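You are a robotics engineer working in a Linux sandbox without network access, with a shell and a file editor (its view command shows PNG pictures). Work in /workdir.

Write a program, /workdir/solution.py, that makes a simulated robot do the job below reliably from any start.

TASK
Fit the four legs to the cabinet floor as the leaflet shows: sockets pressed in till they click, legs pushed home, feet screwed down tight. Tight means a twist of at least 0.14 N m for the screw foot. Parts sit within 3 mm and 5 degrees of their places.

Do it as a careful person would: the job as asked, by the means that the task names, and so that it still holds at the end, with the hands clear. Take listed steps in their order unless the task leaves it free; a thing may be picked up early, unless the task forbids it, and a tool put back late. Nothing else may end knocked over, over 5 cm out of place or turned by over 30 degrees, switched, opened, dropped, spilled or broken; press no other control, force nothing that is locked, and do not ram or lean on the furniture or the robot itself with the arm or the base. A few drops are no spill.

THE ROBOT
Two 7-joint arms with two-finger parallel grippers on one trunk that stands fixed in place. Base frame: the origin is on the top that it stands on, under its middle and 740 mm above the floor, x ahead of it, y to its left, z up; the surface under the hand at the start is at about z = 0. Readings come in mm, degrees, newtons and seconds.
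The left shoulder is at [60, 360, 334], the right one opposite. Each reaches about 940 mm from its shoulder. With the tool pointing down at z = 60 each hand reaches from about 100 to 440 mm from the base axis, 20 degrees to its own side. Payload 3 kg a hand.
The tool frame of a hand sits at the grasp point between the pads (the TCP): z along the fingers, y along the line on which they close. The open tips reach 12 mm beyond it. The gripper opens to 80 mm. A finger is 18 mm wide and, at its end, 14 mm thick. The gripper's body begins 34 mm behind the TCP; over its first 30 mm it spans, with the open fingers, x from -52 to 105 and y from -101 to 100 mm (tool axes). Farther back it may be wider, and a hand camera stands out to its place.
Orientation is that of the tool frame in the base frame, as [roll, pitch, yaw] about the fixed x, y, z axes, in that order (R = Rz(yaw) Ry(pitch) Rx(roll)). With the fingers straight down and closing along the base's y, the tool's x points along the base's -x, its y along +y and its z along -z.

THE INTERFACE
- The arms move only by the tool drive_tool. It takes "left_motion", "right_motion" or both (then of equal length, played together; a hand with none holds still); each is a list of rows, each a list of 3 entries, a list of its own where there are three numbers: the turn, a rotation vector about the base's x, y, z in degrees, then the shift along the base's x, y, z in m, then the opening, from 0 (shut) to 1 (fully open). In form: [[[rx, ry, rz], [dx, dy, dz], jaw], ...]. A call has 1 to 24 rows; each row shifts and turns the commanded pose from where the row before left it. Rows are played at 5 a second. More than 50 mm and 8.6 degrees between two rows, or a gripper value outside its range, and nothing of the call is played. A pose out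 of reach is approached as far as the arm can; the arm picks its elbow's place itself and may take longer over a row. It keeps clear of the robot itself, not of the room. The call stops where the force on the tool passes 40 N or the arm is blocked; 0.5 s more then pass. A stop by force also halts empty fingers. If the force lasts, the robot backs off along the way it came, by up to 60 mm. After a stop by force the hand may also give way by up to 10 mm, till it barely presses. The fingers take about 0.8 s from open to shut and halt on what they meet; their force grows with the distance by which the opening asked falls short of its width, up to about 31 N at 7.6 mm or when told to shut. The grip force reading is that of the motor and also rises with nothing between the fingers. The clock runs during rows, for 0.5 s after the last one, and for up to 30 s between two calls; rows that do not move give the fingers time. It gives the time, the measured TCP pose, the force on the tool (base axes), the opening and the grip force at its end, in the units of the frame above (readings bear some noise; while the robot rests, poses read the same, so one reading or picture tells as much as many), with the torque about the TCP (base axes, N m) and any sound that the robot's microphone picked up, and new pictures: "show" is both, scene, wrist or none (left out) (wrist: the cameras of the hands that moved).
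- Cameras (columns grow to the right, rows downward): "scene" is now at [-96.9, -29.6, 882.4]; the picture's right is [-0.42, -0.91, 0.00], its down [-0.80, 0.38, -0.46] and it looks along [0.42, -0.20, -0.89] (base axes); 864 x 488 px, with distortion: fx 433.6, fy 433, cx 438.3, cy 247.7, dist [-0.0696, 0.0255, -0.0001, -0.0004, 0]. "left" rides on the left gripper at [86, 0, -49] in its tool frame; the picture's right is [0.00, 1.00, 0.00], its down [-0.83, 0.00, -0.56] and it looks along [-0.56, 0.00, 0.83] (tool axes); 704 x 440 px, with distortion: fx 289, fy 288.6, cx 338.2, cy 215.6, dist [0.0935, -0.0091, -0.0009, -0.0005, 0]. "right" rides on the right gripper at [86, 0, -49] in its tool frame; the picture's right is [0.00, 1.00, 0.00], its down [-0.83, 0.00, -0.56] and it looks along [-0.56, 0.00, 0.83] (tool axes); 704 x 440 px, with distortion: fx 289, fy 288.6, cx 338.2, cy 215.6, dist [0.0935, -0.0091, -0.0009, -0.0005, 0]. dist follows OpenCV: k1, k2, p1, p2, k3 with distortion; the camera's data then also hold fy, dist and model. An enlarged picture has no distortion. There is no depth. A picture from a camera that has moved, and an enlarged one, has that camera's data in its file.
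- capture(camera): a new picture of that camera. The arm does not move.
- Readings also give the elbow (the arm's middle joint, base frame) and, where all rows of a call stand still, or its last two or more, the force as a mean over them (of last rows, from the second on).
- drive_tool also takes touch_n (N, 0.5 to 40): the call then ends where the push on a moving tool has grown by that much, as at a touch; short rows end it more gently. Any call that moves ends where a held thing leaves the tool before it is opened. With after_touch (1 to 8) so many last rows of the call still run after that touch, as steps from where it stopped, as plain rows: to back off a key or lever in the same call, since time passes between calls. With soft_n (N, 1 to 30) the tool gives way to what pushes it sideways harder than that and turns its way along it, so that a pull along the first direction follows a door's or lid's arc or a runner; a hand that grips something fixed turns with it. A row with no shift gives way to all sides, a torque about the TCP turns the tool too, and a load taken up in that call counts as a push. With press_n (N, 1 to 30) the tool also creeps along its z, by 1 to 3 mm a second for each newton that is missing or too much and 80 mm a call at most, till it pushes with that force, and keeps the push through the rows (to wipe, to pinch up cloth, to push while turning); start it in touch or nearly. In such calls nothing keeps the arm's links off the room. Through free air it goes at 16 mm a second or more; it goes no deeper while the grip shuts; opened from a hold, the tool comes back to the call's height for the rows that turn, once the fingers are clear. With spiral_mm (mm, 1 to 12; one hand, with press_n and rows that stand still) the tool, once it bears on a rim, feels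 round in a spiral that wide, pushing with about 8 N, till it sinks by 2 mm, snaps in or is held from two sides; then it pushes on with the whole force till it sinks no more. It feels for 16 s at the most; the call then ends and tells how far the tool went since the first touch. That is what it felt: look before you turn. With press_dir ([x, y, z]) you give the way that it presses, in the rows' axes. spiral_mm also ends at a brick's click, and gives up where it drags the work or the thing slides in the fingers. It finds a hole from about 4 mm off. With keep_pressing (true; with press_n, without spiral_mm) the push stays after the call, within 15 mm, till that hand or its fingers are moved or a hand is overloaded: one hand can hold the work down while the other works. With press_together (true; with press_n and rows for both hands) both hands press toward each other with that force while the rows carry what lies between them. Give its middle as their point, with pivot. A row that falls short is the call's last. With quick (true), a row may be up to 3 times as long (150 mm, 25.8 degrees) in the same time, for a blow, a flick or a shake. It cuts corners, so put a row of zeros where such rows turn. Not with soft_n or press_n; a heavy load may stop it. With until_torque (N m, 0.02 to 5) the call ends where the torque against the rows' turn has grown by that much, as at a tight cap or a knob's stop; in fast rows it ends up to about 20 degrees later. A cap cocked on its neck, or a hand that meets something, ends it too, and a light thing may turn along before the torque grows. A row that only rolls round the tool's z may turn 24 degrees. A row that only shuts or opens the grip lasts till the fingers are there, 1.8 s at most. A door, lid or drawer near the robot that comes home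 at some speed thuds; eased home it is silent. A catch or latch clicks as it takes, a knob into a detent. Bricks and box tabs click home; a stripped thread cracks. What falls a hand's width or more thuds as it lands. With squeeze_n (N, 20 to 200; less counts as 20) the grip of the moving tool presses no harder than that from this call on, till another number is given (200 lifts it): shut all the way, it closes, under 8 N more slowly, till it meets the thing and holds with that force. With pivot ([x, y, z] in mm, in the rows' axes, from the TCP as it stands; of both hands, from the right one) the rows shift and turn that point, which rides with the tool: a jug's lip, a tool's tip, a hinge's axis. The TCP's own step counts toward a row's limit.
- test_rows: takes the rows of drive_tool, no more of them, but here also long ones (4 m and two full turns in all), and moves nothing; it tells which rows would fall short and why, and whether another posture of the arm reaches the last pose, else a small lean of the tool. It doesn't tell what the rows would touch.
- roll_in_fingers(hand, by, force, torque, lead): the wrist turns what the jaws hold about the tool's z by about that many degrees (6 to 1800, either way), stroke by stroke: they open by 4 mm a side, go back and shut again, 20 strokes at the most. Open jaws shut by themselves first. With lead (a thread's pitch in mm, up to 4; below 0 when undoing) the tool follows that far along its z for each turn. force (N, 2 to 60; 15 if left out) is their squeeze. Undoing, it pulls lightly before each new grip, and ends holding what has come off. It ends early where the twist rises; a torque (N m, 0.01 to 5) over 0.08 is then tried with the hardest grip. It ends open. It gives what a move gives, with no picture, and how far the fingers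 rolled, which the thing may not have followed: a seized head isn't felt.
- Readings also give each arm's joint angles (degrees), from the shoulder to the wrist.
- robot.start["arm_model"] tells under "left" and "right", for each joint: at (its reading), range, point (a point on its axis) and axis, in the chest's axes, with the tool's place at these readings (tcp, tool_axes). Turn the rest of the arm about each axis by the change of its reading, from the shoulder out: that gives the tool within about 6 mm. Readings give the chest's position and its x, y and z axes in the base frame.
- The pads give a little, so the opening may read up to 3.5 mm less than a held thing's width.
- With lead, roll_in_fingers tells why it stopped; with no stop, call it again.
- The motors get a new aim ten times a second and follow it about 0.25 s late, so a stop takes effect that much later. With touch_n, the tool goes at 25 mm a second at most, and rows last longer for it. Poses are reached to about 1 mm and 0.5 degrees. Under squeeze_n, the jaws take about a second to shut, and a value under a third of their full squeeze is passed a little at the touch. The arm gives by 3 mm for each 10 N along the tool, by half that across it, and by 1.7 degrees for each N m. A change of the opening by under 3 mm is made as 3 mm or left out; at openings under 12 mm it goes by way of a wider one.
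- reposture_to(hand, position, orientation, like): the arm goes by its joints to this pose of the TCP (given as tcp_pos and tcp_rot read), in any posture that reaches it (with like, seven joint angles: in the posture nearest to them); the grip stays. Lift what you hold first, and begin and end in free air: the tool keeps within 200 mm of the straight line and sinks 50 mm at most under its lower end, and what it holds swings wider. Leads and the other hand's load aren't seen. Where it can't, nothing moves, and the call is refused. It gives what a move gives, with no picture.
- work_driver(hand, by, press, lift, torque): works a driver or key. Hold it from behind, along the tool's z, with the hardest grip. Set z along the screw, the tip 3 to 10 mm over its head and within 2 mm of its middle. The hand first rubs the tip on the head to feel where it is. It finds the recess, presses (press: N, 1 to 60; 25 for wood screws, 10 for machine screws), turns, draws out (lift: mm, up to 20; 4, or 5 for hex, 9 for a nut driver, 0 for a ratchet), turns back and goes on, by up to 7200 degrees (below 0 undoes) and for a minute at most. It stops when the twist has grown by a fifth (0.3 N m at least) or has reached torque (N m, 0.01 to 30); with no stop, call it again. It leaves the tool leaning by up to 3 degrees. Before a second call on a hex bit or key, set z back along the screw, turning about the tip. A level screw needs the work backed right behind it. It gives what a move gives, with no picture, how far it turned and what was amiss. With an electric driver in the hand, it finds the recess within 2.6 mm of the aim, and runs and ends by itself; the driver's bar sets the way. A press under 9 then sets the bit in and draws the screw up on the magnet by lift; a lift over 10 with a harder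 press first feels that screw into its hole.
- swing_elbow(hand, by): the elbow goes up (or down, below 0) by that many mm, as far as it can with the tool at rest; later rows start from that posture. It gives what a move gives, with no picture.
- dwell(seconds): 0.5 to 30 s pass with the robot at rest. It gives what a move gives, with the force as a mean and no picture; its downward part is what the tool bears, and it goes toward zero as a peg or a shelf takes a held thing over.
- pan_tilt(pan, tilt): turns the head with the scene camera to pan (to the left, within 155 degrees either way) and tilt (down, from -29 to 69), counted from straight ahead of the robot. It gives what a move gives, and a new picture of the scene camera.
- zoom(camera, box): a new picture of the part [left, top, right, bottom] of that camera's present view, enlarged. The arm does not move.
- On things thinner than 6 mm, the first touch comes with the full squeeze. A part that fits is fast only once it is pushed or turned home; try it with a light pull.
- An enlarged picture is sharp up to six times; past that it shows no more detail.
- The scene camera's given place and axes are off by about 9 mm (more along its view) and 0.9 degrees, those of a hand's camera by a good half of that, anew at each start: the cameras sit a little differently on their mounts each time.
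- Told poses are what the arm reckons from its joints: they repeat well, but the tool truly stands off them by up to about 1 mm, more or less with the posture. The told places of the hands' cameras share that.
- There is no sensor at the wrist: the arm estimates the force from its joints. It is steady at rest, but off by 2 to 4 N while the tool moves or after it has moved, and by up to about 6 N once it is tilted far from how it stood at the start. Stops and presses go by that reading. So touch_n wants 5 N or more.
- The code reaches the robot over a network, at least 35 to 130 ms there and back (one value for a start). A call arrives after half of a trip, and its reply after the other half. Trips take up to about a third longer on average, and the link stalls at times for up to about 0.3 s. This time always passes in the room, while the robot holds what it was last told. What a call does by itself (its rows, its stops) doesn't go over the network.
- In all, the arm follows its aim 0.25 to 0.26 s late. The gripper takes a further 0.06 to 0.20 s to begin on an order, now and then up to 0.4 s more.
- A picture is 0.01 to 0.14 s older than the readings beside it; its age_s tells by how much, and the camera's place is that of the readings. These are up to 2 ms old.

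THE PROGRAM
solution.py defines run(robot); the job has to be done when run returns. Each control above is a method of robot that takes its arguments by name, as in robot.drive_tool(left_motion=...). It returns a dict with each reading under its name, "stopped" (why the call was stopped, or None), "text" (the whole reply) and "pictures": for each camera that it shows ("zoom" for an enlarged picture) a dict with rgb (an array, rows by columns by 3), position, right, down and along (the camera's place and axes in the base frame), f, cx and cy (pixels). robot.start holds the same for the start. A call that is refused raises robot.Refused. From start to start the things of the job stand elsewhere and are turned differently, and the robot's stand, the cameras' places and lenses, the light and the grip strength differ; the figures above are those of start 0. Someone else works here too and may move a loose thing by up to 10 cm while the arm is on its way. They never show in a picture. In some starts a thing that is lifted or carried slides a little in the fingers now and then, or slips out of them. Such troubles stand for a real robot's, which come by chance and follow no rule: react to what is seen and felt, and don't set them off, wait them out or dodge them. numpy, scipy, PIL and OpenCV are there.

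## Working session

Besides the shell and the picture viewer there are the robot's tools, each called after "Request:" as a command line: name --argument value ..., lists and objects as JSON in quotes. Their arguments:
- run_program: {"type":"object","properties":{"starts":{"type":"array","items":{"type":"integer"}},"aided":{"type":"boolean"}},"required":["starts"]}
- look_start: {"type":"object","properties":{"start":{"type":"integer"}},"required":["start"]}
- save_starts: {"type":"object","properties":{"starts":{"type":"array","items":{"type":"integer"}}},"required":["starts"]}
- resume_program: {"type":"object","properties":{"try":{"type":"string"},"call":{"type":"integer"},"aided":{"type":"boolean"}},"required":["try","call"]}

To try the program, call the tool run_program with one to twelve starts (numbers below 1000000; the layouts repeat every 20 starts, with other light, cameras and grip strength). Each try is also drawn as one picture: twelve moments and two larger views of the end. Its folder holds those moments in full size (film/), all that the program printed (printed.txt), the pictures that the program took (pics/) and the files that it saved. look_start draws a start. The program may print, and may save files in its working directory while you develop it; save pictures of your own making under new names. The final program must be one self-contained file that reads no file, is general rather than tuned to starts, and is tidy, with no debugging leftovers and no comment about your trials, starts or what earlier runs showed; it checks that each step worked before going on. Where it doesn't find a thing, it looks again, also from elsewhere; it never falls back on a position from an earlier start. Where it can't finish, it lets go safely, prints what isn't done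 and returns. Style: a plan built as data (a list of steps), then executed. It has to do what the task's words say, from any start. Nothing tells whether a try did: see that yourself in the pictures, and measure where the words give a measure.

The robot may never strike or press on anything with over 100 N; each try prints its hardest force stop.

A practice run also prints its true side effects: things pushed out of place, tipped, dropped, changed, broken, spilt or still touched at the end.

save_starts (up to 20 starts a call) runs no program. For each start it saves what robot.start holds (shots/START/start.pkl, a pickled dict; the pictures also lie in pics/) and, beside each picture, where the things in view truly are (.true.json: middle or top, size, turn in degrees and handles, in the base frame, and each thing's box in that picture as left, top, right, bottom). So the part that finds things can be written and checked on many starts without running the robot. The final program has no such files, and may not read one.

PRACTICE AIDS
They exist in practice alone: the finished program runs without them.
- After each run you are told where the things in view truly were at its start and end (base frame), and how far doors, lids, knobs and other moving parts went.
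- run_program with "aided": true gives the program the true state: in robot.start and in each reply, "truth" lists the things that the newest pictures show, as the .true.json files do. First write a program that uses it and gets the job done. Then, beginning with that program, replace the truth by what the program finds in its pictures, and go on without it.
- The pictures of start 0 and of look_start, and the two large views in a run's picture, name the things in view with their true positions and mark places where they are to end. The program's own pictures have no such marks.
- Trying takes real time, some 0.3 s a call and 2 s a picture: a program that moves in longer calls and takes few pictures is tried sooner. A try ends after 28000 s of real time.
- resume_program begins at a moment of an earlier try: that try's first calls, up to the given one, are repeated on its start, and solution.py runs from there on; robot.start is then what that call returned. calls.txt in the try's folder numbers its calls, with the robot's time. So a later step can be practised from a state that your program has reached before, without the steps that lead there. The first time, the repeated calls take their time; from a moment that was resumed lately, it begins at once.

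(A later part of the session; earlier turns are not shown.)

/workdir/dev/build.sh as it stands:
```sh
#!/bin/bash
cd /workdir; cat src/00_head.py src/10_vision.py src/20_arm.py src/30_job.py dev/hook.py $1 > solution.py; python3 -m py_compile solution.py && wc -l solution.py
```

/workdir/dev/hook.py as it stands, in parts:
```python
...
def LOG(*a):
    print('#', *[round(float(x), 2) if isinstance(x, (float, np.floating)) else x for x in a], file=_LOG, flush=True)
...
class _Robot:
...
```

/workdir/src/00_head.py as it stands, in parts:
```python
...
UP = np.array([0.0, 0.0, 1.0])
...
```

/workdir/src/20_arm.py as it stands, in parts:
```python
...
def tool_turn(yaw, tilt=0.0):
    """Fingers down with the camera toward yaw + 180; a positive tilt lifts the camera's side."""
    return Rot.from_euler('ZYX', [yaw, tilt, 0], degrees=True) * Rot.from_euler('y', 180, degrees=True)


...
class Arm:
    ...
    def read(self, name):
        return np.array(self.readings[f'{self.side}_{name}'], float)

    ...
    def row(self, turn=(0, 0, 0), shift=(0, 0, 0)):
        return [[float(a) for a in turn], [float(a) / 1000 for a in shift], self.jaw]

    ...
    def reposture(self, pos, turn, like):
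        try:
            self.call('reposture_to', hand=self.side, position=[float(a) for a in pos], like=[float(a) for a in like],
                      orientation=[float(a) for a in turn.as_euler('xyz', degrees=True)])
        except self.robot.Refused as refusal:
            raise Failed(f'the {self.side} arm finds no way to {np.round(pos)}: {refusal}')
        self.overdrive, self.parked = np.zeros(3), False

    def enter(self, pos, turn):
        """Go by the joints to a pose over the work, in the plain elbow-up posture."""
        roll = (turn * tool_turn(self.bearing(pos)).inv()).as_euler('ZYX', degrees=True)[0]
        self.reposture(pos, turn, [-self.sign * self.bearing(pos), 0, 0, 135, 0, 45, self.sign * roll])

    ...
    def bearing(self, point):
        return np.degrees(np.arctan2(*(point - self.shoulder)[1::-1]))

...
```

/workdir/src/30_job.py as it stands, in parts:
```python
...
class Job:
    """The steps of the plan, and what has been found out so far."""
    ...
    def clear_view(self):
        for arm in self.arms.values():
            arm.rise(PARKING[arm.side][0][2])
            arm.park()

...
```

Request:
run_program --starts '[0,1,3,6]' --aided true

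```text
start 0: the program crashed; ended at 142 s after 105 calls; force stops 0; side effects: legs socket2 is still touched; picture: runs/016_start0/film.png
truly, at the start (base frame, mm): cabinet leg middle [426.0, 124.0, 62.0], turned -90.0 degrees; cabinet leg middle [426.0, 29.0, 62.0], turned -90.0 degrees; cabinet leg middle [426.0, -481.0, 62.0], turned -90.0 degrees; cabinet leg middle [426.0, -576.0, 62.0], turned -90.0 degrees; leg socket middle [216.0, 124.0, 44.0], turned -90.0 degrees; screw foot middle [321.0, 124.0, 35.0], turned -90.0 degrees; leg socket middle [216.0, 29.0, 44.0], turned -90.0 degrees; screw foot middle [321.0, 29.0, 35.0], turned -90.0 degrees; screw foot middle [321.0, -481.0, 35.0], turned -90.0 degrees; leg socket middle [216.0, -576.0, 44.0], turned -90.0 degrees; screw foot middle [321.0, -576.0, 35.0], turned -90.0 degrees; carton leaflet middle [626.0, -55.0, 133.0], turned 90.0 degrees; legs leaflet middle [589.0, -570.0, 133.0], turned -90.0 degrees; cabinet floor middle [321.0, -226.0, 22.0], turned -90.0 degrees; legs kit board middle [321.0, -226.0, 18.0], turned -90.0 degrees
truly, at the end (base frame, mm): cabinet leg middle [426.0, 29.0, 62.0], turned -90.0 degrees; cabinet leg middle [426.0, -481.0, 62.0], turned -90.0 degrees; cabinet leg middle [426.0, -576.0, 62.0], turned -90.0 degrees; leg socket middle [251.0, -96.0, 39.0], turned -110.0 degrees; screw foot middle [321.0, 124.0, 35.0], turned -90.0 degrees; leg socket middle [250.0, -355.0, 107.0], turned -101.0 degrees; screw foot middle [321.0, 29.0, 35.0], turned -90.0 degrees; leg socket middle [391.0, -96.0, 39.0], turned -8.0 degrees; screw foot middle [321.0, -481.0, 35.0], turned -90.0 degrees; leg socket middle [391.0, -356.0, 39.0], turned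 -36.0 degrees; screw foot middle [321.0, -576.0, 35.0], turned -90.0 degrees; cabinet floor middle [321.0, -226.0, 22.0], turned -90.0 degrees; legs kit board middle [321.0, -226.0, 18.0], turned -90.0 degrees; legs leaflet middle [589.0, -570.0, 133.0], turned -90.0 degrees
truly, parts that move: parts carton back top flap turns from 90 (shut) to 0 (open) degrees: 0 at the start, 0 to 0 on the way, 0 at the end; parts carton left top flap turns from 90 (shut) to 0 (open) degrees: 0 at the start, 0 to 0 on the way, 0 at the end
Traceback (most recent call last):
  File "solution.py", line 693, in run
    _run(_R)
    ~~~~^^^^
  File "solution.py", line 655, in run
    getattr(job, action)(*arguments)
    ~~~~~~~~~~~~~~~~~~~~^^^^^^^^^^^^
  File "solution.py", line 543, in fit_part
    self.insert(arm, corner)
    ~~~~~~~~~~~^^^^^^^^^^^^^
  File "solution.py", line 517, in insert
    arm.move(meeting + 5 * UP, turn, step=30.0, within=0.7)
    ~~~~~~~~^^^^^^^^^^^^^^^^^^^^^^^^^^^^^^^^^^^^^^^^^^^^^^^
  File "solution.py", line 285, in move
    raise Failed(f'the {self.side} arm does not reach {np.round(pos)}')
<run_path>.Failed: the left arm does not reach [ 251. -357.   65.]

start 1: the program ran to its end; ended at 787 s after 441 calls; force stops 0; side effects: none; picture: runs/016_start1/film.png
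truly, at the start (base frame, mm): cabinet leg middle [476.0, 124.0, 62.0], turned -90.0 degrees; cabinet leg middle [476.0, 29.0, 62.0], turned -90.0 degrees; cabinet leg middle [476.0, -481.0, 62.0], turned -90.0 degrees; cabinet leg middle [476.0, -576.0, 62.0], turned -90.0 degrees; leg socket middle [266.0, 124.0, 44.0], turned -90.0 degrees; screw foot middle [371.0, 124.0, 35.0], turned -90.0 degrees; leg socket middle [266.0, 29.0, 44.0], turned -90.0 degrees; screw foot middle [371.0, 29.0, 35.0], turned -90.0 degrees; leg socket middle [266.0, -481.0, 44.0], turned -90.0 degrees; screw foot middle [371.0, -481.0, 35.0], turned -90.0 degrees; leg socket middle [266.0, -576.0, 44.0], turned -90.0 degrees; screw foot middle [371.0, -576.0, 35.0], turned -90.0 degrees; carton leaflet middle [676.0, -55.0, 133.0], turned 90.0 degrees; legs leaflet middle [649.0, -567.0, 133.0], turned -88.0 degrees; cabinet floor middle [371.0, -226.0, 22.0], turned -90.0 degrees; legs kit board middle [371.0, -226.0, 18.0], turned -90.0 degrees
truly, at the end (base frame, mm): cabinet leg middle [302.0, -97.0, 75.0], turned 2.0 degrees; cabinet leg middle [303.0, -357.0, 75.0], turned 4.0 degrees; cabinet leg middle [442.0, -96.0, 75.0], turned 85.0 degrees; cabinet leg middle [442.0, -357.0, 75.0], turned 54.0 degrees; leg socket middle [302.0, -97.0, 39.0], turned -105.0 degrees; screw foot middle [303.0, -357.0, 111.0], turned 2.0 degrees; leg socket middle [303.0, -357.0, 39.0], turned -105.0 degrees; screw foot middle [302.0, -97.0, 111.0], turned 19.0 degrees; leg socket middle [442.0, -96.0, 39.0], turned -25.0 degrees; screw foot middle [442.0, -357.0, 111.0], turned 47.0 degrees; leg socket middle [443.0, -356.0, 39.0], turned -44.0 degrees; screw foot middle [442.0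, -96.0, 111.0], turned 104.0 degrees
truly, parts that move: parts carton back top flap turns from 90 (shut) to 0 (open) degrees: 0 at the start, 0 to 0 on the way, 0 at the end

start 3: the program crashed; ended at 145 s after 103 calls; force stops 0; side effects: legs socket2 is still touched; picture: runs/016_start3/film.png
truly, at the start (base frame, mm): cabinet leg middle [426.0, 124.0, 62.0], turned -90.0 degrees; cabinet leg middle [426.0, 29.0, 62.0], turned -90.0 degrees; cabinet leg middle [426.0, -481.0, 62.0], turned -90.0 degrees; cabinet leg middle [426.0, -576.0, 62.0], turned -90.0 degrees; leg socket middle [216.0, 124.0, 44.0], turned -90.0 degrees; screw foot middle [321.0, 124.0, 35.0], turned -90.0 degrees; leg socket middle [216.0, 29.0, 44.0], turned -90.0 degrees; screw foot middle [321.0, 29.0, 35.0], turned -90.0 degrees; screw foot middle [321.0, -481.0, 35.0], turned -90.0 degrees; screw foot middle [321.0, -576.0, 35.0], turned -90.0 degrees; carton leaflet middle [626.0, -55.0, 133.0], turned 90.0 degrees; legs leaflet middle [604.0, -526.0, 133.0], turned -90.0 degrees; cabinet floor middle [321.0, -226.0, 22.0], turned -90.0 degrees; legs kit board middle [321.0, -226.0, 18.0], turned -90.0 degrees; parts carton back top flap middle [836.0, 30.0, 12.0], turned to 0.0 degrees (shut 90.0, open 0.0); parts carton left top flap middle [840.0, -175.0, 9.0], turned to 0.0 degrees (shut 90.0, open 0.0)
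truly, at the end (base frame, mm): cabinet leg middle [426.0, 29.0, 62.0], turned -90.0 degrees; cabinet leg middle [426.0, -481.0, 62.0], turned -90.0 degrees; cabinet leg middle [426.0, -576.0, 62.0], turned -90.0 degrees; leg socket middle [252.0, -96.0, 39.0], turned -101.0 degrees; leg socket middle [251.0, -356.0, 105.0], turned -101.0 degrees; screw foot middle [321.0, 29.0, 35.0], turned -90.0 degrees; leg socket middle [392.0, -97.0, 39.0], turned -14.0 degrees; screw foot middle [321.0, -481.0, 35.0], turned -90.0 degrees; leg socket middle [391.0, -357.0, 39.0], turned -45.0 degrees; screw foot middle [321.0, -576.0, 35.0], turned -90.0 degrees; cabinet floor middle [322.0, -226.0, 22.0], turned -90.0 degrees; legs kit board middle [321.0, -226.0, 18.0], turned -90.0 degrees; legs leaflet middle [604.0, -526.0, 133.0], turned -90.0 degrees
truly, parts that move: parts carton back top flap turns from 90 (shut) to 0 (open) degrees: 0 at the start, 0 to 0 on the way, 0 at the end; parts carton left top flap turns from 90 (shut) to 0 (open) degrees: 0 at the start, 0 to 0 on the way, 0 at the end
Traceback (most recent call last):
  File "solution.py", line 693, in run
    _run(_R)
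    ~~~~^^^^
  File "solution.py", line 655, in run
    getattr(job, action)(*arguments)
    ~~~~~~~~~~~~~~~~~~~~^^^^^^^^^^^^
  File "solution.py", line 543, in fit_part
    self.insert(arm, corner)
    ~~~~~~~~~~~^^^^^^^^^^^^^
  File "solution.py", line 517, in insert
    arm.move(meeting + 5 * UP, turn, step=30.0, within=0.7)
    ~~~~~~~~^^^^^^^^^^^^^^^^^^^^^^^^^^^^^^^^^^^^^^^^^^^^^^^
  File "solution.py", line 285, in move
    raise Failed(f'the {self.side} arm does not reach {np.round(pos)}')
<run_path>.Failed: the left arm does not reach [ 252. -357.   67.]

start 6: the program ran to its end; ended at 787 s after 435 calls; force stops 0; side effects: none; picture: runs/016_start6/film.png
truly, at the start (base frame, mm): cabinet leg middle [476.0, 124.0, 62.0], turned -90.0 degrees; cabinet leg middle [476.0, 29.0, 62.0], turned -90.0 degrees; cabinet leg middle [476.0, -481.0, 62.0], turned -90.0 degrees; cabinet leg middle [476.0, -576.0, 62.0], turned -90.0 degrees; leg socket middle [266.0, 124.0, 44.0], turned -90.0 degrees; screw foot middle [371.0, 124.0, 35.0], turned -90.0 degrees; leg socket middle [266.0, 29.0, 44.0], turned -90.0 degrees; screw foot middle [371.0, 29.0, 35.0], turned -90.0 degrees; leg socket middle [266.0, -481.0, 44.0], turned -90.0 degrees; screw foot middle [371.0, -481.0, 35.0], turned -90.0 degrees; leg socket middle [266.0, -576.0, 44.0], turned -90.0 degrees; screw foot middle [371.0, -576.0, 35.0], turned -90.0 degrees; carton leaflet middle [676.0, -55.0, 133.0], turned 90.0 degrees; legs leaflet middle [649.0, -568.0, 133.0], turned -87.0 degrees; cabinet floor middle [371.0, -226.0, 22.0], turned -90.0 degrees; legs kit board middle [371.0, -226.0, 18.0], turned -90.0 degrees
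truly, at the end (base frame, mm): cabinet leg middle [303.0, -97.0, 75.0], turned 9.0 degrees; cabinet leg middle [304.0, -357.0, 75.0], turned 2.0 degrees; cabinet leg middle [443.0, -97.0, 75.0], turned 86.0 degrees; cabinet leg middle [444.0, -357.0, 75.0], turned 54.0 degrees; leg socket middle [303.0, -97.0, 39.0], turned -105.0 degrees; screw foot middle [303.0, -97.0, 111.0], turned 20.0 degrees; leg socket middle [304.0, -357.0, 39.0], turned -105.0 degrees; screw foot middle [304.0, -357.0, 111.0], turned 10.0 degrees; leg socket middle [443.0, -97.0, 39.0], turned -26.0 degrees; screw foot middle [444.0, -357.0, 111.0], turned 48.0 degrees; leg socket middle [444.0, -357.0, 39.0], turned -44.0 degrees; screw foot middle [443.0, -97.0, 111.0], turned 104.0 degrees
truly, parts that move: parts carton back top flap turns from 90 (shut) to 0 (open) degrees: 0 at the start, 0 to 0 on the way, 0 at the end
```

```bash
cd /workdir; tail -12 runs/016_start0/log.txt | cut -c1-380; echo; sed -n '/STEP fit_part right foot/,$p' runs/016_start1/log.txt | grep -v '# held' | cut -c1-200 | grep -E '^#|capture' | awk '/twist/{printf "%s ", $3; next} {print}'
```

```text
# sight socket [216.5  28.6  61.6] [216.1  27.8  61.6] 1.0
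98 drive L 6  t 134.0 [216.6, 27.7, 54.5] [179.9, 0.4, 115.7] F [-0.4, -1.1, 0.6] Tz -0.07 w 63.4 q [ 40  12  19 160 -24   9  18]
99 drive L 1  t 135.7 [216.6, 27.7, 54.5] [179.9, 0.4, 115.7] F [-0.4, -1.2, 0.6] Tz -0.07 w 39.6 q [ 40  12  19 160 -24   9  18]
# held Hold(part=Part(name='socket', shape=[[(26.5, -26), (26.5, -21), (20, 0)]], spot=(25, -16), width=40, length=37, grip=18.5, stored=31, fitted=26, carried=120, entry=3, push=30), top=array([ 0.3, -0. , -7.1]), axis=array([-0.,  0., -1.]), tilt=0, origin=array([216.1,  27.8,  61.6]))
100 drive L 4  t 137.0 [216.9, 27.8, 150.5] [180.0, 0.4, 115.7] F [0.7, -0.1, 0.1] Tz -0.02 w 39.6 q [ 34 -12  34 162  14  28  -9]
101 drive L 10  t 139.6 [250.1, -355.7, 150.0] [-179.9, -0.4, 104.9] F [-0.5, 0.4, 0.1] Tz 0.02 w 39.6 q [ 56  50  27  75 -24  61  12]
102 capture left socket [249.0, -354.0, 140.0] y-101.0 t1;
# sight hole [ 250.5 -355.6   30.6] [ 251.2 -356.7   30.6] 1.0
# HELD socket expected centre [ 250.  -355.3  138.6]
103 drive L 4  t 140.6 [250.6, -355.9, 117.6] [-179.9, 0.1, 104.9] F [-0.8, -0.3, 0.2] Tz 0.08 w 39.6 q [ 56  52  26  76 -25  57  12] left hand out of reach, approached as far as the arm can: row 2 (row 2: the arm would meet the robot's body; short by 24.0 mm and 0.0 degrees)
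104 drive L 3  t 141.4 [250.5, -355.9, 117.8] [-179.9, 0.1, 104.9] F [-0.8, -0.3, 0.3] Tz 0.09 w 39.6 q [ 56  52  26  76 -25  57  12] left hand out of reach, approached as far as the arm can: row 1 (row 1: the arm would meet the robot's body; short by 26.0 mm and 0.0 degrees)
105 drive L 3  t 142.1 [250.5, -355.8, 117.7] [-179.9, 0.1, 104.9] F [-0.8, -0.3, 0.3] Tz 0.09 w 39.6 q [ 56  52  26  76 -25  57  12] left hand out of reach, approached as far as the arm can: row 1 (row 1: the arm would meet the robot's body; short by 26.0 mm and 0.0 degrees)

# STEP fit_part right foot far left
180 capture right foot [371.0, -576.0, 35.0] y-90.0 t0;
# sight foot [ 371.7 -576.7   51.3] [ 371.8 -576.6   51.3] 0.86
185 capture right foot [439.0, -97.0, 171.0] y-21.0 t0; leg [440.0, -95.0, 75.0] y-40.0 t0; socket [440.0, -95.0, 39.0] y-25.0 t0;
# sight leg [440.2 -95.5 112.3] [440.8 -95.1 112.3] 0.88
# HELD foot expected centre [439.4 -96.6 171. ]
# touch foot far left depth 4.6 off [ 0.8  0.4 -4.6]
# pressed 4.6 [ 0.8  0.4 -4.6]
# STEP run_down right far left
218 capture right leg [441.0, -95.0, 74.0] y87.0 t0; socket [441.0, -95.0, 38.0] y-26.0 t0; foot [441.0, -95.0, 111.0] y123.0 t0;
# height foot far left [-0.3 -0.6  1.7] 0.86
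# STEP fit_part right foot far right
220 capture right foot [371.0, -481.0, 35.0] y-90.0 t0;
# stock [('foot', array([ 371.9, -481.8,   51.3]), np.float64(0.89))]
223 capture right foot [371.0, -481.0, 35.0] y-90.0 t0;
# sight foot [ 371.9 -481.8   51.3] [ 372.  -481.1   51.3] 0.73
228 capture right leg [441.0, -355.0, 75.0] y-62.0 t0; socket [441.0, -355.0, 39.0] y-44.0 t0; foot [440.0, -356.0, 172.0] y-68.0 t0;
# sight leg [ 441.2 -355.5  112.3] [ 441.6 -355.4  112.3] 0.92
# HELD foot expected centre [ 440.8 -355.4  172.4]
# touch foot far right depth 4.5 off [ 0.9  0.3 -4.5]
# pressed 4.5 [ 0.9  0.3 -4.5]
# STEP run_down right far right
259 capture right leg [442.0, -355.0, 74.0] y64.0 t0; foot [442.0, -355.0, 111.0] y76.0 t0; socket [442.0, -355.0, 38.0] y-44.0 t0;
# height foot far right [-0.9  0.1  2.6] 0.89
# STEP fit_part left foot near left
263 capture left foot [371.0, 29.0, 35.0] y-90.0 t0;
# sight foot [371.1  30.1  51.3] [371.1  29.3  51.3] 0.82
268 capture left foot [299.0, -95.0, 171.0] y-106.0 t0; leg [301.0, -95.0, 75.0] y-123.0 t0; socket [301.0, -95.0, 39.0] y-105.0 t0;
# sight leg [299.9 -94.9 112.3] [301.7 -95.5 112.3] 0.98
# HELD foot expected centre [298.8 -95.5 171.4]
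# touch foot near left depth 4.9 off [ 0.   0.1 -4.9]
# pressed 4.9 [ 0.   0.1 -4.9]
# STEP run_down left near left
301 capture left leg [302.0, -96.0, 74.0] y3.0 t0; socket [302.0, -96.0, 39.0] y-106.0 t0; foot [302.0, -96.0, 111.0] y39.0 t0;
# height foot near left [0.  0.8 1.7] 0.89
# STEP fit_part left foot near right
303 capture left foot [371.0, 124.0, 35.0] y-90.0 t0;
# stock [('socket', array([372.5, 124.4,  62.3]), np.float64(1.0))]
305 capture left foot [371.0, 124.0, 35.0] y-90.0 t0;
# stock [('foot', array([371.2, 124.5,  51.3]), np.float64(1.0))]
308 capture left foot [371.0, 124.0, 35.0] y-90.0 t0;
# sight foot [371.2 124.5  51.3] [370.8 124.3  51.3] 0.79
313 capture left leg [302.0, -357.0, 75.0] y-122.0 t1; foot [303.0, -357.0, 171.0] y-124.0 t0; socket [302.0, -356.0, 39.0] y-103.0 t1;
# sight leg [ 301.6 -357.1  112.3] [ 303.2 -358.4  112.3] 0.93
# HELD foot expected centre [ 302.5 -357.3  170.9]
# touch foot near right depth 4.6 off [ 0.4 -0.6 -4.6]
# pressed 4.6 [ 0.4 -0.6 -4.6]
# STEP run_down left near right
348 capture left leg [303.0, -357.0, 75.0] y7.0 t0; foot [303.0, -357.0, 111.0] y21.0 t0; socket [303.0, -357.0, 39.0] y-105.0 t0;
# height foot near right [-0.1  2.4  2.4] 0.91
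# STEP tighten left near left
351 capture left leg [302.0, -97.0, 75.0] y3.0 t0; socket [302.0, -97.0, 39.0] y-105.0 t0; foot [302.0, -97.0, 111.0] y39.0 t0;
# sight foot [301.7 -95.5 127.3] [301.1 -95.6 127.3] 0.78
356 capture right socket [302.0, -97.0, 39.0] y-105.0 t0; leg [301.0, -97.0, 75.0] y3.0 t0; foot [301.0, -97.0, 111.0] y39.0 t0;
# sight foot [301.7 -95.5 127.3] [301.9 -97.1 127.3] 0.71
0.17 0.2 0.19 0.21 0.28 0.42 # released 0.42 0.34
# STEP tighten left far left
374 capture left leg [442.0, -96.0, 75.0] y87.0 t0; socket [442.0, -96.0, 39.0] y-25.0 t0; foot [442.0, -96.0, 111.0] y123.0 t0;
# sight foot [440.8 -95.1 127.3] [441.3 -94.8 127.3] 0.82
379 capture right leg [442.0, -96.0, 75.0] y87.0 t0; socket [442.0, -96.0, 39.0] y-25.0 t0; foot [442.0, -96.0, 111.0] y123.0 t0;
# sight foot [440.8 -95.1 127.3] [443.2 -96.7 127.3] 0.71
0.19 0.17 0.18 0.23 0.24 0.51 # released 0.51 0.57
# STEP tighten right near right
397 capture right leg [303.0, -357.0, 75.0] y7.0 t0; foot [303.0, -357.0, 111.0] y21.0 t0; socket [303.0, -357.0, 39.0] y-105.0 t0;
# sight foot [ 303.2 -358.4  127.3] [ 303.2 -358.5  127.3] 0.79
402 capture left leg [303.0, -357.0, 75.0] y7.0 t0; foot [303.0, -357.0, 111.0] y21.0 t0; socket [303.0, -357.0, 39.0] y-105.0 t0;
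# sight foot [ 303.2 -358.4  127.3] [ 303.3 -356.9  127.3] 0.79
0.14 0.1 0.12 0.17 0.21 0.34 # released 0.34 0.42
# STEP tighten right far right
420 capture right leg [443.0, -357.0, 75.0] y57.0 t0; foot [443.0, -357.0, 111.0] y67.0 t0; socket [443.0, -356.0, 39.0] y-44.0 t0;
# sight foot [ 441.6 -355.4  127.3] [ 443.3 -357.5  127.3] 0.68
425 capture left socket [443.0, -356.0, 39.0] y-44.0 t0; leg [442.0, -357.0, 75.0] y57.0 t1; foot [442.0, -357.0, 111.0] y66.0 t1;
# sight foot [ 441.6 -355.4  127.3] [ 441.6 -356.6  127.3] 0.86
0.12 0.14 0.14 0.16 0.25 0.45 # released 0.45 0.34
# STEP finish
```

View /workdir/runs/016_start1/film.png

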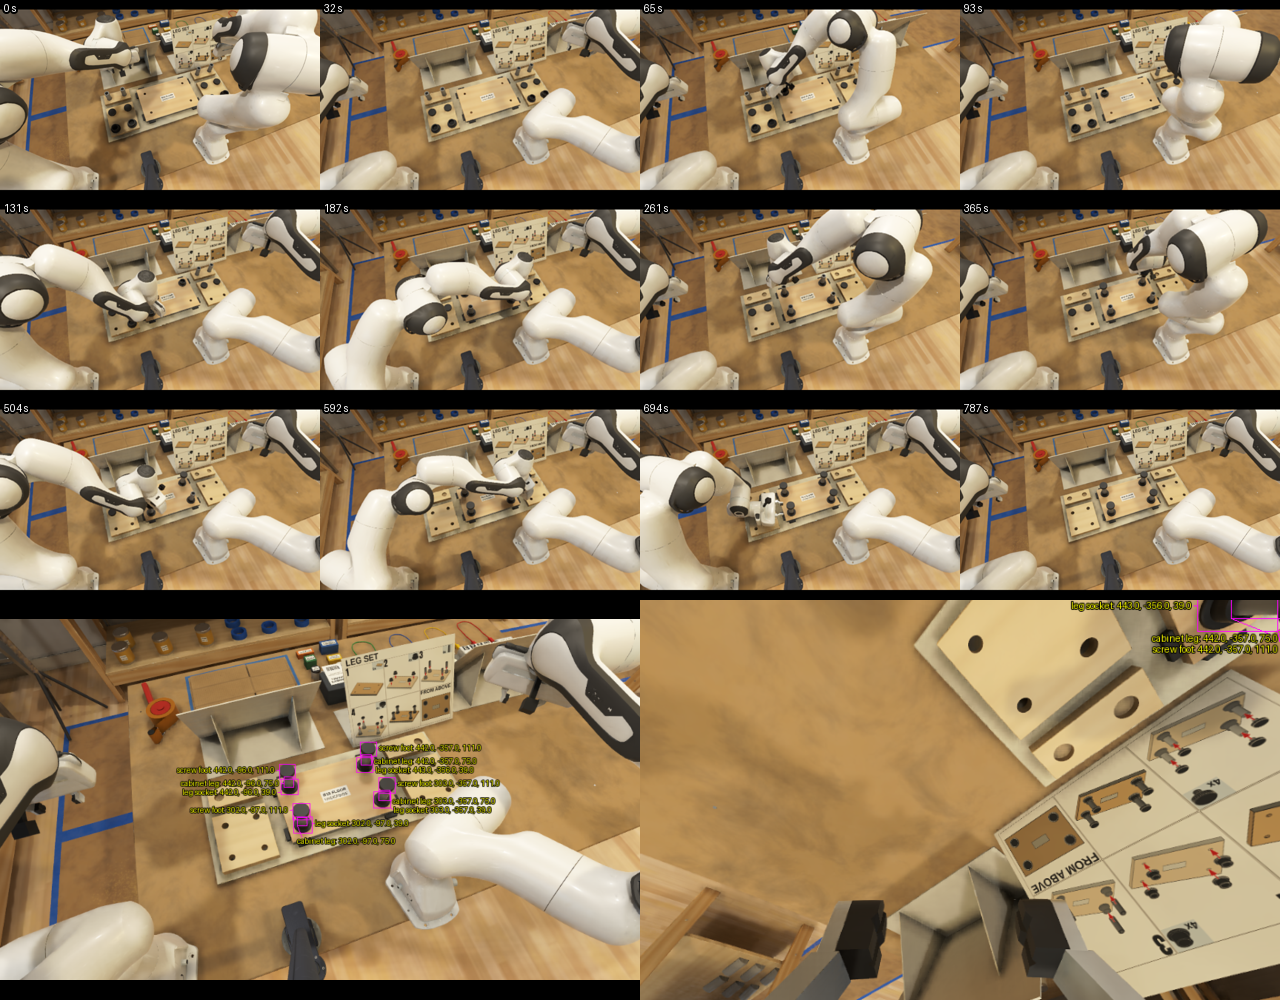

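```bash
cd /workdir && sed -n '/STEP run_down left near right/,/STEP tighten right near right/p' runs/016_start1/log.txt | cut -c1-215 | sed 's/drive //'
```

```text
# STEP run_down left near right
317 L 2  t 575.6 [303.5, -358.3, 138.9] [-179.8, -0.1, 108.6] F [-1.1, -0.2, 0.4] Tz -0.12 w 58.7 q [ 52  55  30  68 -27  63  12]
318 L 6  t 577.3 [302.3, -358.4, 138.7] [179.9, 0.0, -167.0] F [0.0, -0.4, 0.0] Tz -0.03 w 58.7 q [ 62  52  15  69 -14  61  90]
319 L 13 {'press_n': 15} t 582.3 [302.2, -359.7, 135.1] [179.8, -0.1, -71.2] F [-1.0, 2.9, 13.7] Tz -0.12 w 44.5 q [  42   64   50   67  -47   69 -161]
320 L 13  t 585.8 [303.6, -356.8, 135.8] [179.8, -0.2, -166.8] F [0.3, -0.2, 0.8] Tz -0.11 w 59.5 q [64 52 10 70 -9 60 88]
321 L 2  t 586.8 [302.8, -358.8, 136.6] [179.7, -0.1, -167.5] F [0.2, 0.1, 2.4] Tz -0.07 w 59.5 q [65 52 10 69 -9 60 88]
322 L 13 {'press_n': 15} t 591.9 [302.2, -360.4, 133.8] [179.5, -0.2, -71.3] F [-1.9, 1.4, 15.7] Tz 0.13 w 44.6 q [  43   63   47   67  -44   68 -162]
323 L 13  t 595.4 [304.0, -357.3, 133.7] [-180.0, -0.2, -166.7] F [-0.1, 0.5, 0.8] Tz -0.02 w 58.6 q [66 51  7 70 -6 59 87]
324 L 2  t 596.4 [303.3, -357.6, 135.0] [180.0, -0.1, -167.3] F [0.2, -0.1, 0.5] Tz 0.01 w 58.6 q [66 51  7 70 -6 60 87]
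325 L 13 {'press_n': 15} t 601.3 [303.4, -359.1, 133.0] [179.7, -0.3, -71.5] F [-0.6, 1.7, 12.9] Tz -0.16 w 44.9 q [  44   62   46   67  -43   67 -162]
326 L 13  t 604.8 [303.5, -357.0, 133.0] [179.8, -0.2, -166.8] F [0.6, -1.2, -1.1] Tz -0.13 w 58.9 q [69 51  4 70 -3 59 86]
327 L 2  t 605.7 [302.9, -358.6, 133.5] [179.8, -0.2, -167.2] F [1.2, -1.4, -0.9] Tz -0.12 w 58.9 q [69 52  4 69 -3 60 86]
328 L 13 {'press_n': 15} t 610.6 [302.9, -359.5, 130.8] [-179.9, -0.3, -71.0] F [-2.1, 3.9, 14.0] Tz -0.1 w 44.8 q [  45   61   44   67  -42   66 -162]
329 L 13  t 614.1 [303.1, -357.3, 131.0] [179.8, -0.1, -167.1] F [-0.3, 0.2, -0.1] Tz -0.05 w 58.8 q [70 52  2 70 -2 59 85]
330 L 2  t 615.0 [303.2, -358.8, 132.9] [179.8, -0.1, -167.4] F [0.6, 1.0, -0.4] Tz -0.06 w 58.8 q [70 52  2 69 -2 60 85]
331 L 13 {'press_n': 15} t 620.0 [302.9, -358.9, 130.1] [-180.0, -0.3, -71.4] F [-0.6, 3.2, 13.1] Tz -0.07 w 44.5 q [  45   61   43   68  -40   66 -163]
332 L 13  t 623.6 [303.5, -358.3, 129.2] [179.6, -0.2, -167.0] F [-0.1, -1.0, 0.0] Tz 0.16 w 59.5 q [71 52  1 69 -1 59 85]
333 L 2  t 624.5 [303.3, -358.2, 131.3] [179.6, -0.2, -167.3] F [0.1, -0.6, 0.7] Tz 0.11 w 59.5 q [70 52  1 69 -1 60 84]
334 L 13 {'press_n': 15} t 629.5 [303.6, -359.0, 128.9] [179.9, 0.0, -71.3] F [-3.0, 2.8, 13.5] Tz -0.06 w 44.6 q [  45   61   42   67  -40   66 -163]
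335 L 13  t 632.8 [302.7, -357.4, 128.1] [179.8, 0.0, -166.8] F [-1.8, 0.0, 0.6] Tz 0.03 w 58.6 q [71 52  0 70  0 59 85]
336 L 2  t 633.8 [303.6, -358.6, 129.4] [179.8, 0.0, -167.4] F [-0.6, 0.3, -0.2] Tz -0.11 w 58.6 q [71 52  0 69  0 59 84]
337 L 13 {'press_n': 15} t 638.7 [303.2, -359.5, 127.0] [179.9, 0.0, -71.2] F [-1.6, 1.7, 13.8] Tz -0.2 w 45.0 q [  46   61   42   67  -40   66 -163]
338 L 13  t 642.2 [303.4, -357.4, 126.3] [179.9, -0.1, -167.2] F [0.5, 0.1, -0.5] Tz -0.06 w 59.0 q [71 52  0 70  0 59 84]
339 L 2  t 643.1 [303.2, -358.5, 128.4] [179.9, -0.1, -167.4] F [1.0, -0.5, 0.4] Tz -0.01 w 59.0 q [71 52  0 69  0 59 84]
340 L 13 {'press_n': 15} t 648.1 [303.9, -359.2, 126.1] [-180.0, 0.1, -71.2] F [0.5, 3.1, 13.1] Tz 0.05 w 44.7 q [  46   61   42   67  -40   66 -163]
341 L 13  t 651.8 [302.2, -357.2, 125.4] [179.9, -0.2, -167.1] F [-0.9, -0.3, 2.0] Tz -0.03 w 58.7 q [71 52  0 70  0 58 84]
342 L 2  t 652.7 [303.9, -358.9, 127.1] [179.9, -0.2, -167.4] F [-0.5, 0.9, -0.3] Tz -0.1 w 58.7 q [71 52  0 69  0 59 84]
343 L 13 {'press_n': 15} t 657.6 [303.4, -359.8, 125.7] [-180.0, -0.4, -71.1] F [-1.7, 3.3, 16.4] Tz 0.01 w 44.5 q [  46   61   41   67  -40   65 -163]
344 L 1  t 659.4 [303.3, -359.6, 125.5] [180.0, -0.3, -71.1] F [-1.0, -0.5, 2.1] Tz -0.04 w 59.5 q [  46   61   41   68  -40   65 -163]
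345 L 9  t 661.8 [303.3, -358.6, 159.2] [179.9, -0.1, 109.3] F [-0.6, 0.4, 1.5] Tz -0.13 w 59.5 q [ 62  50  15  69 -13  62   6]
346 L 2  t 662.7 [303.5, -357.4, 171.6] [179.8, -0.2, 108.8] F [-0.9, 1.0, 1.9] Tz -0.21 w 59.5 q [ 62  50  15  69 -13  64   6]
347 L 3  t 663.9 [299.5, -349.1, 219.7] [-179.9, 0.2, 108.8] F [0.5, 0.3, -0.5] Tz -0.27 w 59.5 q [ 61  44  16  71 -12  66   6]
348 capture left leg [303.0, -357.0, 75.0] y7.0 t0; foot [303.0, -357.0, 111.0] y21.0 t0; socket [303.0, -357.0, 39.0] y-105.0 t0;
# height foot near right [-0.1  2.4  2.4] 0.91
# STEP tighten left near left
349 repos L 0  t 667.5 [318.1, -32.4, 208.3] [-179.8, -83.7, -105.2] F [-1.7, 0.6, 1.7] Tz -0.21 w 59.5 q [ 37   7  -2 151 106  77  21]
350 L 5  t 669.0 [316.5, -42.8, 103.4] [-180.0, -84.3, -105.1] F [-1.5, 1.9, 3.1] Tz -0.03 w 47.5 q [ 38  27  -3 144 110  82   9]
351 capture left leg [302.0, -97.0, 75.0] y3.0 t0; socket [302.0, -97.0, 39.0] y-105.0 t0; foot [302.0, -97.0, 111.0] y39.0 t0;
# sight foot [301.7 -95.5 127.3] [301.1 -95.6 127.3] 0.78
352 L 3  t 670.3 [309.2, -66.7, 88.4] [179.9, -84.2, -105.0] F [-2.3, 2.4, 3.2] Tz -0.05 w 47.5 q [ 40  31  -1 141 113  81   8]
353 L 4  t 671.6 [300.5, -94.6, 88.7] [-179.7, -83.8, -104.9] F [-0.9, -0.1, 2.8] Tz -0.16 w 47.5 q [ 42  31   2 139 117  78   8]
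354 L 1  t 672.8 [300.6, -94.5, 88.7] [-179.7, -83.8, -105.0] F [-0.5, 0.0, 3.2] Tz -0.22 w 26.9 q [ 42  31   2 139 117  78   8]
355 repos R 0  t 676.8 [320.1, -127.9, 230.5] [180.0, 20.0, -60.2] F [-1.0, 0.7, 0.9] Tz 0.04 w 59.5 q [  39  -27   -5  163   26   45 -103]
356 capture right socket [302.0, -97.0, 39.0] y-105.0 t0; leg [301.0, -97.0, 75.0] y3.0 t0; foot [301.0, -97.0, 111.0] y39.0 t0;
# sight foot [301.7 -95.5 127.3] [301.9 -97.1 127.3] 0.71
357 R 3  t 678.1 [307.6, -106.3, 156.8] [-180.0, 20.0, -59.8] F [-1.3, 0.0, -0.4] Tz -0.03 w 59.5 q [  48  -13   -5  164   39   30 -112]
358 R 4  t 679.4 [301.6, -97.7, 128.2] [-180.0, 20.0, -59.8] F [-1.9, 0.9, -0.5] Tz -0.06 w 59.5 q [  51   -6   -5  163   48   25 -119]
359 R 1  t 681.0 [302.1, -97.6, 128.3] [-179.9, 20.0, -59.8] F [-1.6, 1.0, -0.4] Tz -0.06 w 44.8 q [  51   -6   -5  163   48   25 -119]
360 R 1  t 681.8 [302.0, -97.6, 128.3] [-179.9, 20.1, -63.1] F [-0.5, 2.3, -0.5] Tz 0.13 w 44.8 q [  51   -7   -5  164   50   24 -117]
# twist 0.17
361 R 1  t 682.5 [301.9, -97.6, 128.3] [-179.9, 20.1, -66.5] F [-0.5, 2.0, 0.4] Tz 0.18 w 44.8 q [  52   -7   -5  164   52   23 -115]
# twist 0.2
362 R 1  t 683.3 [301.8, -97.6, 128.3] [-179.9, 20.1, -69.9] F [0.6, 1.5, 0.9] Tz 0.16 w 44.8 q [  52   -7   -4  164   54   21 -113]
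# twist 0.19
363 R 1  t 684.0 [301.7, -97.7, 128.3] [-179.9, 20.1, -73.6] F [-0.2, 2.1, 1.4] Tz 0.16 w 44.8 q [  52   -7   -4  165   57   20 -111]
# twist 0.21
364 R 1  t 684.8 [301.8, -97.4, 128.2] [-179.9, 20.1, -77.0] F [-0.8, 1.1, 2.1] Tz 0.22 w 44.8 q [  53   -7   -3  165   59   18 -109]
# twist 0.28
365 R 1  t 685.5 [301.6, -97.4, 128.2] [-179.9, 20.1, -80.0] F [0.8, 1.2, 2.2] Tz 0.47 w 44.8 q [  53   -7   -3  165   61   17 -108]
# twist 0.42
366 R 1  t 686.6 [301.5, -97.5, 128.2] [-179.9, 20.1, -81.0] F [0.3, 0.9, 1.0] Tz 0.06 w 60.8 q [  54   -7   -3  165   62   16 -107]
# released 0.42 0.34
367 R 4  t 688.0 [319.3, -126.6, 222.9] [-179.9, 20.1, -81.0] F [-1.2, -0.3, 0.0] Tz -0.07 w 60.8 q [ 38 -29   0 168  31  35 -86]
368 L 1  t 689.1 [300.7, -94.5, 88.7] [-179.3, -83.8, -105.4] F [-0.5, 1.2, 2.7] Tz -0.28 w 47.8 q [ 42  31   2 139 117  78   8]
369 L 4  t 690.5 [315.7, -42.6, 88.5] [-179.4, -83.8, -105.3] F [-2.5, -0.3, 3.2] Tz -0.05 w 47.8 q [ 39  30  -3 143 111  82   8]
# STEP tighten left far left
370 repos R 0  t 694.1 [279.6, -640.1, 380.3] [179.9, -0.2, 134.8] F [-0.7, 0.3, -0.8] Tz 0.04 w 60.8 q [ 22 -69 -51 141 -46  96  38]
371 L 5  t 695.7 [315.8, -42.4, 206.5] [-179.6, -83.7, -105.1] F [-1.7, 1.0, 2.1] Tz -0.24 w 47.8 q [ 38   8  -2 151 108  76  21]
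372 repos L 0  t 697.1 [457.9, -32.0, 208.5] [179.3, -84.2, -104.2] F [-0.4, -0.5, 3.0] Tz -0.37 w 47.8 q [ 28  21  -3 130  96  81  30]
373 L 5  t 698.7 [454.6, -42.5, 103.3] [-179.1, -83.7, -106.0] F [-1.0, -0.7, 1.9] Tz -0.3 w 47.8 q [ 28  36  -2 123  99  81  20]
374 capture left leg [442.0, -96.0, 75.0] y87.0 t0; socket [442.0, -96.0, 39.0] y-25.0 t0; foot [442.0, -96.0, 111.0] y123.0 t0;
# sight foot [440.8 -95.1 127.3] [441.3 -94.8 127.3] 0.82
375 L 3  t 699.9 [449.0, -65.8, 87.6] [-178.9, -84.2, -106.2] F [-0.3, -0.1, 2.7] Tz -0.45 w 47.8 q [ 29  40   0 121 101  80  19]
376 L 4  t 701.2 [441.4, -94.0, 88.5] [-178.8, -84.1, -106.2] F [-1.1, 1.3, 2.2] Tz -0.13 w 47.8 q [ 32  40   1 120 104  78  20]
377 L 1  t 702.9 [441.5, -94.0, 88.5] [177.1, -84.1, -102.1] F [-0.8, 1.2, 2.4] Tz -0.18 w 26.9 q [ 32  40   1 120 104  78  20]
378 repos R 0  t 707.1 [459.6, -127.5, 230.6] [-179.9, 20.1, -59.7] F [-1.9, -0.5, 0.8] Tz -0.02 w 60.8 q [  46   -5  -21  141   25   49 -113]
379 capture right leg [442.0, -96.0, 75.0] y87.0 t0; socket [442.0, -96.0, 39.0] y-25.0 t0; foot [442.0, -96.0, 111.0] y123.0 t0;
# sight foot [440.8 -95.1 127.3] [443.2 -96.7 127.3] 0.71
380 R 3  t 708.4 [447.9, -106.0, 157.1] [179.8, 19.9, -60.4] F [-1.3, -1.9, -0.4] Tz -0.07 w 60.8 q [  47    5  -18  142   35   39 -119]
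381 R 4  t 709.7 [443.4, -96.9, 127.8] [-179.9, 20.2, -59.9] F [-1.8, 0.0, -0.6] Tz 0.11 w 60.8 q [  47    9  -16  142   41   36 -124]
382 R 1  t 711.4 [443.3, -96.9, 127.8] [-179.9, 20.2, -59.9] F [-1.9, 0.0, -0.4] Tz 0.1 w 44.5 q [  47    9  -16  142   41   36 -124]
383 R 1  t 712.1 [443.1, -97.0, 127.8] [-179.9, 20.2, -63.2] F [-1.6, 0.7, -1.3] Tz 0.33 w 44.5 q [  47    9  -16  142   42   34 -122]
# twist 0.19
384 R 1  t 712.9 [443.0, -96.9, 127.8] [-179.9, 20.2, -66.3] F [-0.8, 0.3, -1.1] Tz 0.25 w 44.5 q [  48    9  -16  143   44   33 -120]
# twist 0.17
385 R 1  t 713.6 [443.0, -97.0, 127.8] [-179.9, 20.2, -69.9] F [-1.1, 0.0, -1.2] Tz 0.24 w 44.5 q [  48    8  -15  144   45   32 -117]
# twist 0.18
386 R 1  t 714.4 [443.0, -96.8, 127.8] [-179.9, 20.2, -73.4] F [-1.1, -1.0, -0.8] Tz 0.31 w 44.5 q [  48    8  -15  144   47   30 -115]
# twist 0.23
387 R 1  t 715.1 [443.2, -97.0, 127.7] [180.0, 20.2, -76.8] F [-1.6, -0.9, 0.2] Tz 0.3 w 44.5 q [  48    8  -15  145   48   29 -113]
# twist 0.24
388 R 1  t 715.9 [442.9, -96.6, 127.8] [179.9, 20.1, -79.9] F [-1.3, -3.4, -0.5] Tz 0.53 w 44.5 q [  48    8  -15  145   49   28 -110]
# twist 0.51
389 R 1  t 716.8 [443.2, -96.6, 127.9] [179.9, 20.1, -80.9] F [-1.1, -1.1, -0.7] Tz -0.06 w 60.5 q [  48    8  -15  145   49   27 -110]
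# released 0.51 0.57
390 R 4  t 718.1 [460.5, -126.6, 222.5] [179.9, 20.1, -80.9] F [-1.8, -0.7, -0.4] Tz -0.1 w 60.5 q [ 44  -7 -18 146  28  38 -95]
391 L 1  t 719.1 [441.5, -93.9, 88.5] [177.1, -84.1, -102.2] F [-1.8, 0.7, 1.9] Tz -0.22 w 47.9 q [ 32  40   1 120 104  78  20]
392 L 4  t 720.4 [455.9, -41.5, 88.3] [177.1, -84.1, -102.1] F [-0.9, -0.9, 1.6] Tz -0.31 w 47.9 q [ 28  39  -2 122  99  82  19]
# STEP tighten right near right
```

```bash
cd /workdir && cat dev/search.py | head -60; grep -c snap runs/016_start*/log.txt; grep -h "press_n': 30" runs/016_start*/log.txt | cut -c1-170 | head -20; cat > dev/e8.py <<'E'

def run(robot):
    global _LOG, _R
    _LOG = open('log.txt', 'w'); _R = _Robot(robot)
    job = Job(_R); job.clear_view()
    L, R = job.arms['left'], job.arms['right']
    hole = np.array([251., -356., 31.])
    for name, like, pos, yaw in (('park22', None, None, None), ('q1=0', [0,-46,-41,145,-29,75,17], [300,-640,360], -40), ('q1=-45', [-45,-40,0,145,0,75,0], [280,-640,380], -45)):
        if like: R.reposture(np.array(pos, float), tool_turn(yaw), like)
        LOG(name, R.read('joint angles'))
        L.enter(hole + 200 * UP, tool_turn(L.bearing(hole)))
        for roll in range(-180, 91, 15):
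            rows = [L.row(turn=UP * roll)] + [L.row(shift=-10 * UP)] * 19
            t = robot.test_rows(left_motion=rows)['text']
            LOG(roll, t[:230].replace('\n', ' | '))
E
dev/build.sh dev/e8.py
```

```text
from kin2 import *
import sys
np.set_printoptions(suppress=True,precision=0,linewidth=200)
def hand_spheres():
    S=[]
    for y in np.linspace(-82,82,9):
        for b in (54,88): S.append([0,y,-b,19])
    S+= [[90,0,-65,19],[-41,0,-55,14],[-41,0,-72,14]]
    for b in (130,150,180,210,250): S.append([0,0,-b,45])
    return np.array(S,float)
HS=hand_spheres()
def clear(h,Q,dx,target):
    T,R,P,A=fk(h,Q)
    C=[T[:,None]+np.einsum('nij,kj->nki',R,HS[:,:3])]; r=[HS[:,3]]
    for u in np.linspace(0,1,6): C.append((P[:,4]*(1-u)+P[:,3]*u)[:,None]); r.append([62])
    for u in (-60,60): C.append((P[:,4]+A[:,5]*u)[:,None]); r.append([52])
    for u in (-50,50): C.append((P[:,3]+A[:,3]*u)[:,None]); r.append([60])
    C=np.concatenate(C,1); r=np.concatenate(r)
    def box(lo,hi):
        lo=np.array(lo)+[dx,0,0]; hi=np.array(hi)+[dx,0,0]
        return np.linalg.norm(np.maximum(0,np.maximum(lo-C,C-hi)),axis=2)-r
    D=[C[...,2]-r-12,box([206,-401,0],[436,-51,31]),box([180,-7,0],[465,160,36]),box([180,-612,0],[465,-445,36]),
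       box([492,-790,0],[700,-290,40]),box([530,-790,0],[700,-290,150]),box([560,-790,0],[700,-290,265]),box([530,-265,0],[720,155,60]),box([570,-265,0],[720,155,265])]
    for x in (251,391):
        for y in (-96,-356):
            if (x,y)==target: continue
            ax=np.hypot(C[...,0]-x-dx,C[...,1]-y)
            D.append(np.hypot(np.maximum(0,ax-14),np.maximum(0,C[...,2]-112))-r)
            D.append(np.hypot(np.maximum(0,ax-23),np.maximum(0,np.abs(C[...,2]-120)-8))-r)
    room=np.min(D,axis=(0,2))
    sp=[]
    for c,rr in (([60,360],90),([60,-360],90),([-20,0],60)):
        sp.append(np.hypot(np.hypot(C[...,0]-c[0],C[...,1]-c[1]),np.maximum(0,C[...,2]-(334 if c[1] else 900)))-r-rr)
    return room,np.min(sp,axis=(0,2))
if __name__=='__main__':
  for name,t in (('NL',(251,-96)),('FL',(391,-96)),('NR',(251,-356)),('FR',(391,-356))):
    for h in ('left','right'):
        for az in range(-180,180,15):   # direction in which the tool points
            out=[]
            for dx in (0,50):
                R=down(az+180,87); p=np.array([t[0]+dx,t[1],88.])-R[:,2]*2
                Q,e=ik(h,p,R,seeds(h,150)); Q=Q[e<1]
                if not len(Q): break
                room,selfc=clear(h,Q,dx,t); m=margin(h,Q)
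                ok=(room>3)&(selfc>-10)
                if not ok.any(): break
                sc=np.where(ok,np.minimum(m,30)+np.minimum(room,10)+np.minimum(selfc,30)*.3-np.abs(Q[:,2])*.02,-99); i=sc.argmax()
                out.append(f'{Q[i]} m{m[i]:.0f} room{room[i]:.0f} self{selfc[i]:.0f} elbow{fk(h,Q[i])[2][0,3]}')
            if len(out)==2: print(name,h,az,' | '.join(out),flush=True)
runs/016_start0/log.txt:3
runs/016_start1/log.txt:4
runs/016_start3/log.txt:3
runs/016_start6/log.txt:4
48 drive R 8 {'press_n': 30} t 69.6 [391.6, -94.1, 52.8] [-179.5, -29.8, -141.5] F [-6.5, -5.9, 29.7] Tz 0.04 w 38.2 q [  7  29  31 128 -18  58  14] heard: snap
67 drive R 3 {'press_n': 30, 'spiral_mm': 4} t 94.0 [391.0, -355.9, 51.0] [179.8, -12.3, -179.3] F [-0.6, 0.5, 2.3] Tz 0.11 w 39.2 q [  0   9   0 159   0  24   0] the rig
68 drive R 8 {'press_n': 30} t 96.2 [391.2, -355.9, 50.9] [179.8, -12.3, -179.2] F [-9.6, 0.4, 29.3] Tz 0.12 w 39.2 q [  0   9   1 159   0  24   0]
88 drive L 3 {'press_n': 30, 'spiral_mm': 4} t 122.1 [252.5, -99.4, 49.9] [179.9, -8.4, 113.1] F [-0.7, 1.0, 2.4] Tz 0.12 w 38.5 q [ 40  28  25 130 -22  35  16] the left 
89 drive L 8 {'press_n': 30} t 124.3 [252.6, -99.7, 49.7] [179.8, -8.4, 113.1] F [-5.1, 10.8, 29.5] Tz 0.17 w 38.5 q [ 40  28  25 130 -22  35  16]
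48 drive R 3 {'press_n': 30, 'spiral_mm': 4} t 76.5 [440.6, -93.9, 52.0] [-178.9, -20.1, -145.6] F [-2.1, -3.8, 2.5] Tz 0.05 w 39.4 q [ -2  31  36 128 -26  50  19] the ri
49 drive R 8 {'press_n': 30} t 78.6 [440.7, -93.7, 52.0] [-178.9, -20.3, -145.5] F [-10.4, -9.7, 30.1] Tz 0.07 w 39.4 q [ -2  32  36 127 -26  51  19]
67 drive R 8 {'press_n': 30} t 101.2 [442.2, -354.7, 49.7] [-179.9, -1.7, -179.1] F [-7.1, -0.9, 30.1] Tz 0.18 w 38.4 q [-40  17  32 155 -37  16  27] heard: snap
86 drive L 8 {'press_n': 30} t 127.9 [299.5, -95.7, 48.9] [179.9, 0.6, 117.8] F [-3.2, 6.1, 29.0] Tz -0.01 w 38.6 q [ 30  30  28 132 -34  25  24] heard: snap
104 drive L 8 {'press_n': 30} t 150.4 [301.1, -357.5, 51.2] [180.0, 0.7, 108.4] F [-5.4, 10.7, 29.7] Tz 0.05 w 39.6 q [ 57  61  21  68 -23  54  10]
48 drive R 8 {'press_n': 30} t 73.3 [392.3, -95.1, 53.0] [-179.8, -30.0, -141.7] F [-7.0, -3.1, 29.0] Tz -0.2 w 38.9 q [  7  30  31 128 -18  58  13] heard: snap
66 drive R 8 {'press_n': 30} t 97.9 [393.1, -356.4, 53.1] [179.9, -12.3, -179.0] F [-9.9, 1.2, 29.3] Tz -0.02 w 38.2 q [  0   9   0 159   0  24   0] heard: snap
87 drive L 8 {'press_n': 30} t 126.2 [252.3, -96.6, 51.5] [179.9, -7.9, 112.8] F [-3.5, 12.9, 29.8] Tz -0.03 w 39.4 q [ 40  28  25 131 -22  34  15] heard: snap
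48 drive R 8 {'press_n': 30} t 71.2 [441.7, -95.5, 51.6] [179.9, -19.7, -145.3] F [-7.2, -2.5, 27.6] Tz 0.1 w 39.4 q [ -4  32  37 128 -25  50  18] heard: snap
65 drive R 8 {'press_n': 30} t 92.8 [441.4, -355.8, 49.2] [-179.9, -1.6, -179.1] F [-7.8, 4.0, 31.2] Tz 0.3 w 38.3 q [-40  17  32 155 -38  15  27] heard: snap
84 drive L 8 {'press_n': 30} t 120.1 [301.9, -96.6, 49.6] [-180.0, 0.4, 117.9] F [-4.3, 5.8, 29.2] Tz 0.12 w 38.5 q [ 30  30  29 131 -34  25  24] heard: snap
100 drive L 8 {'press_n': 30} t 141.0 [302.1, -358.7, 50.5] [-179.9, 1.0, 108.4] F [-5.6, 11.7, 28.7] Tz -0.15 w 39.6 q [ 57  61  22  68 -23  53  10] heard: snap
708 solution.py
```

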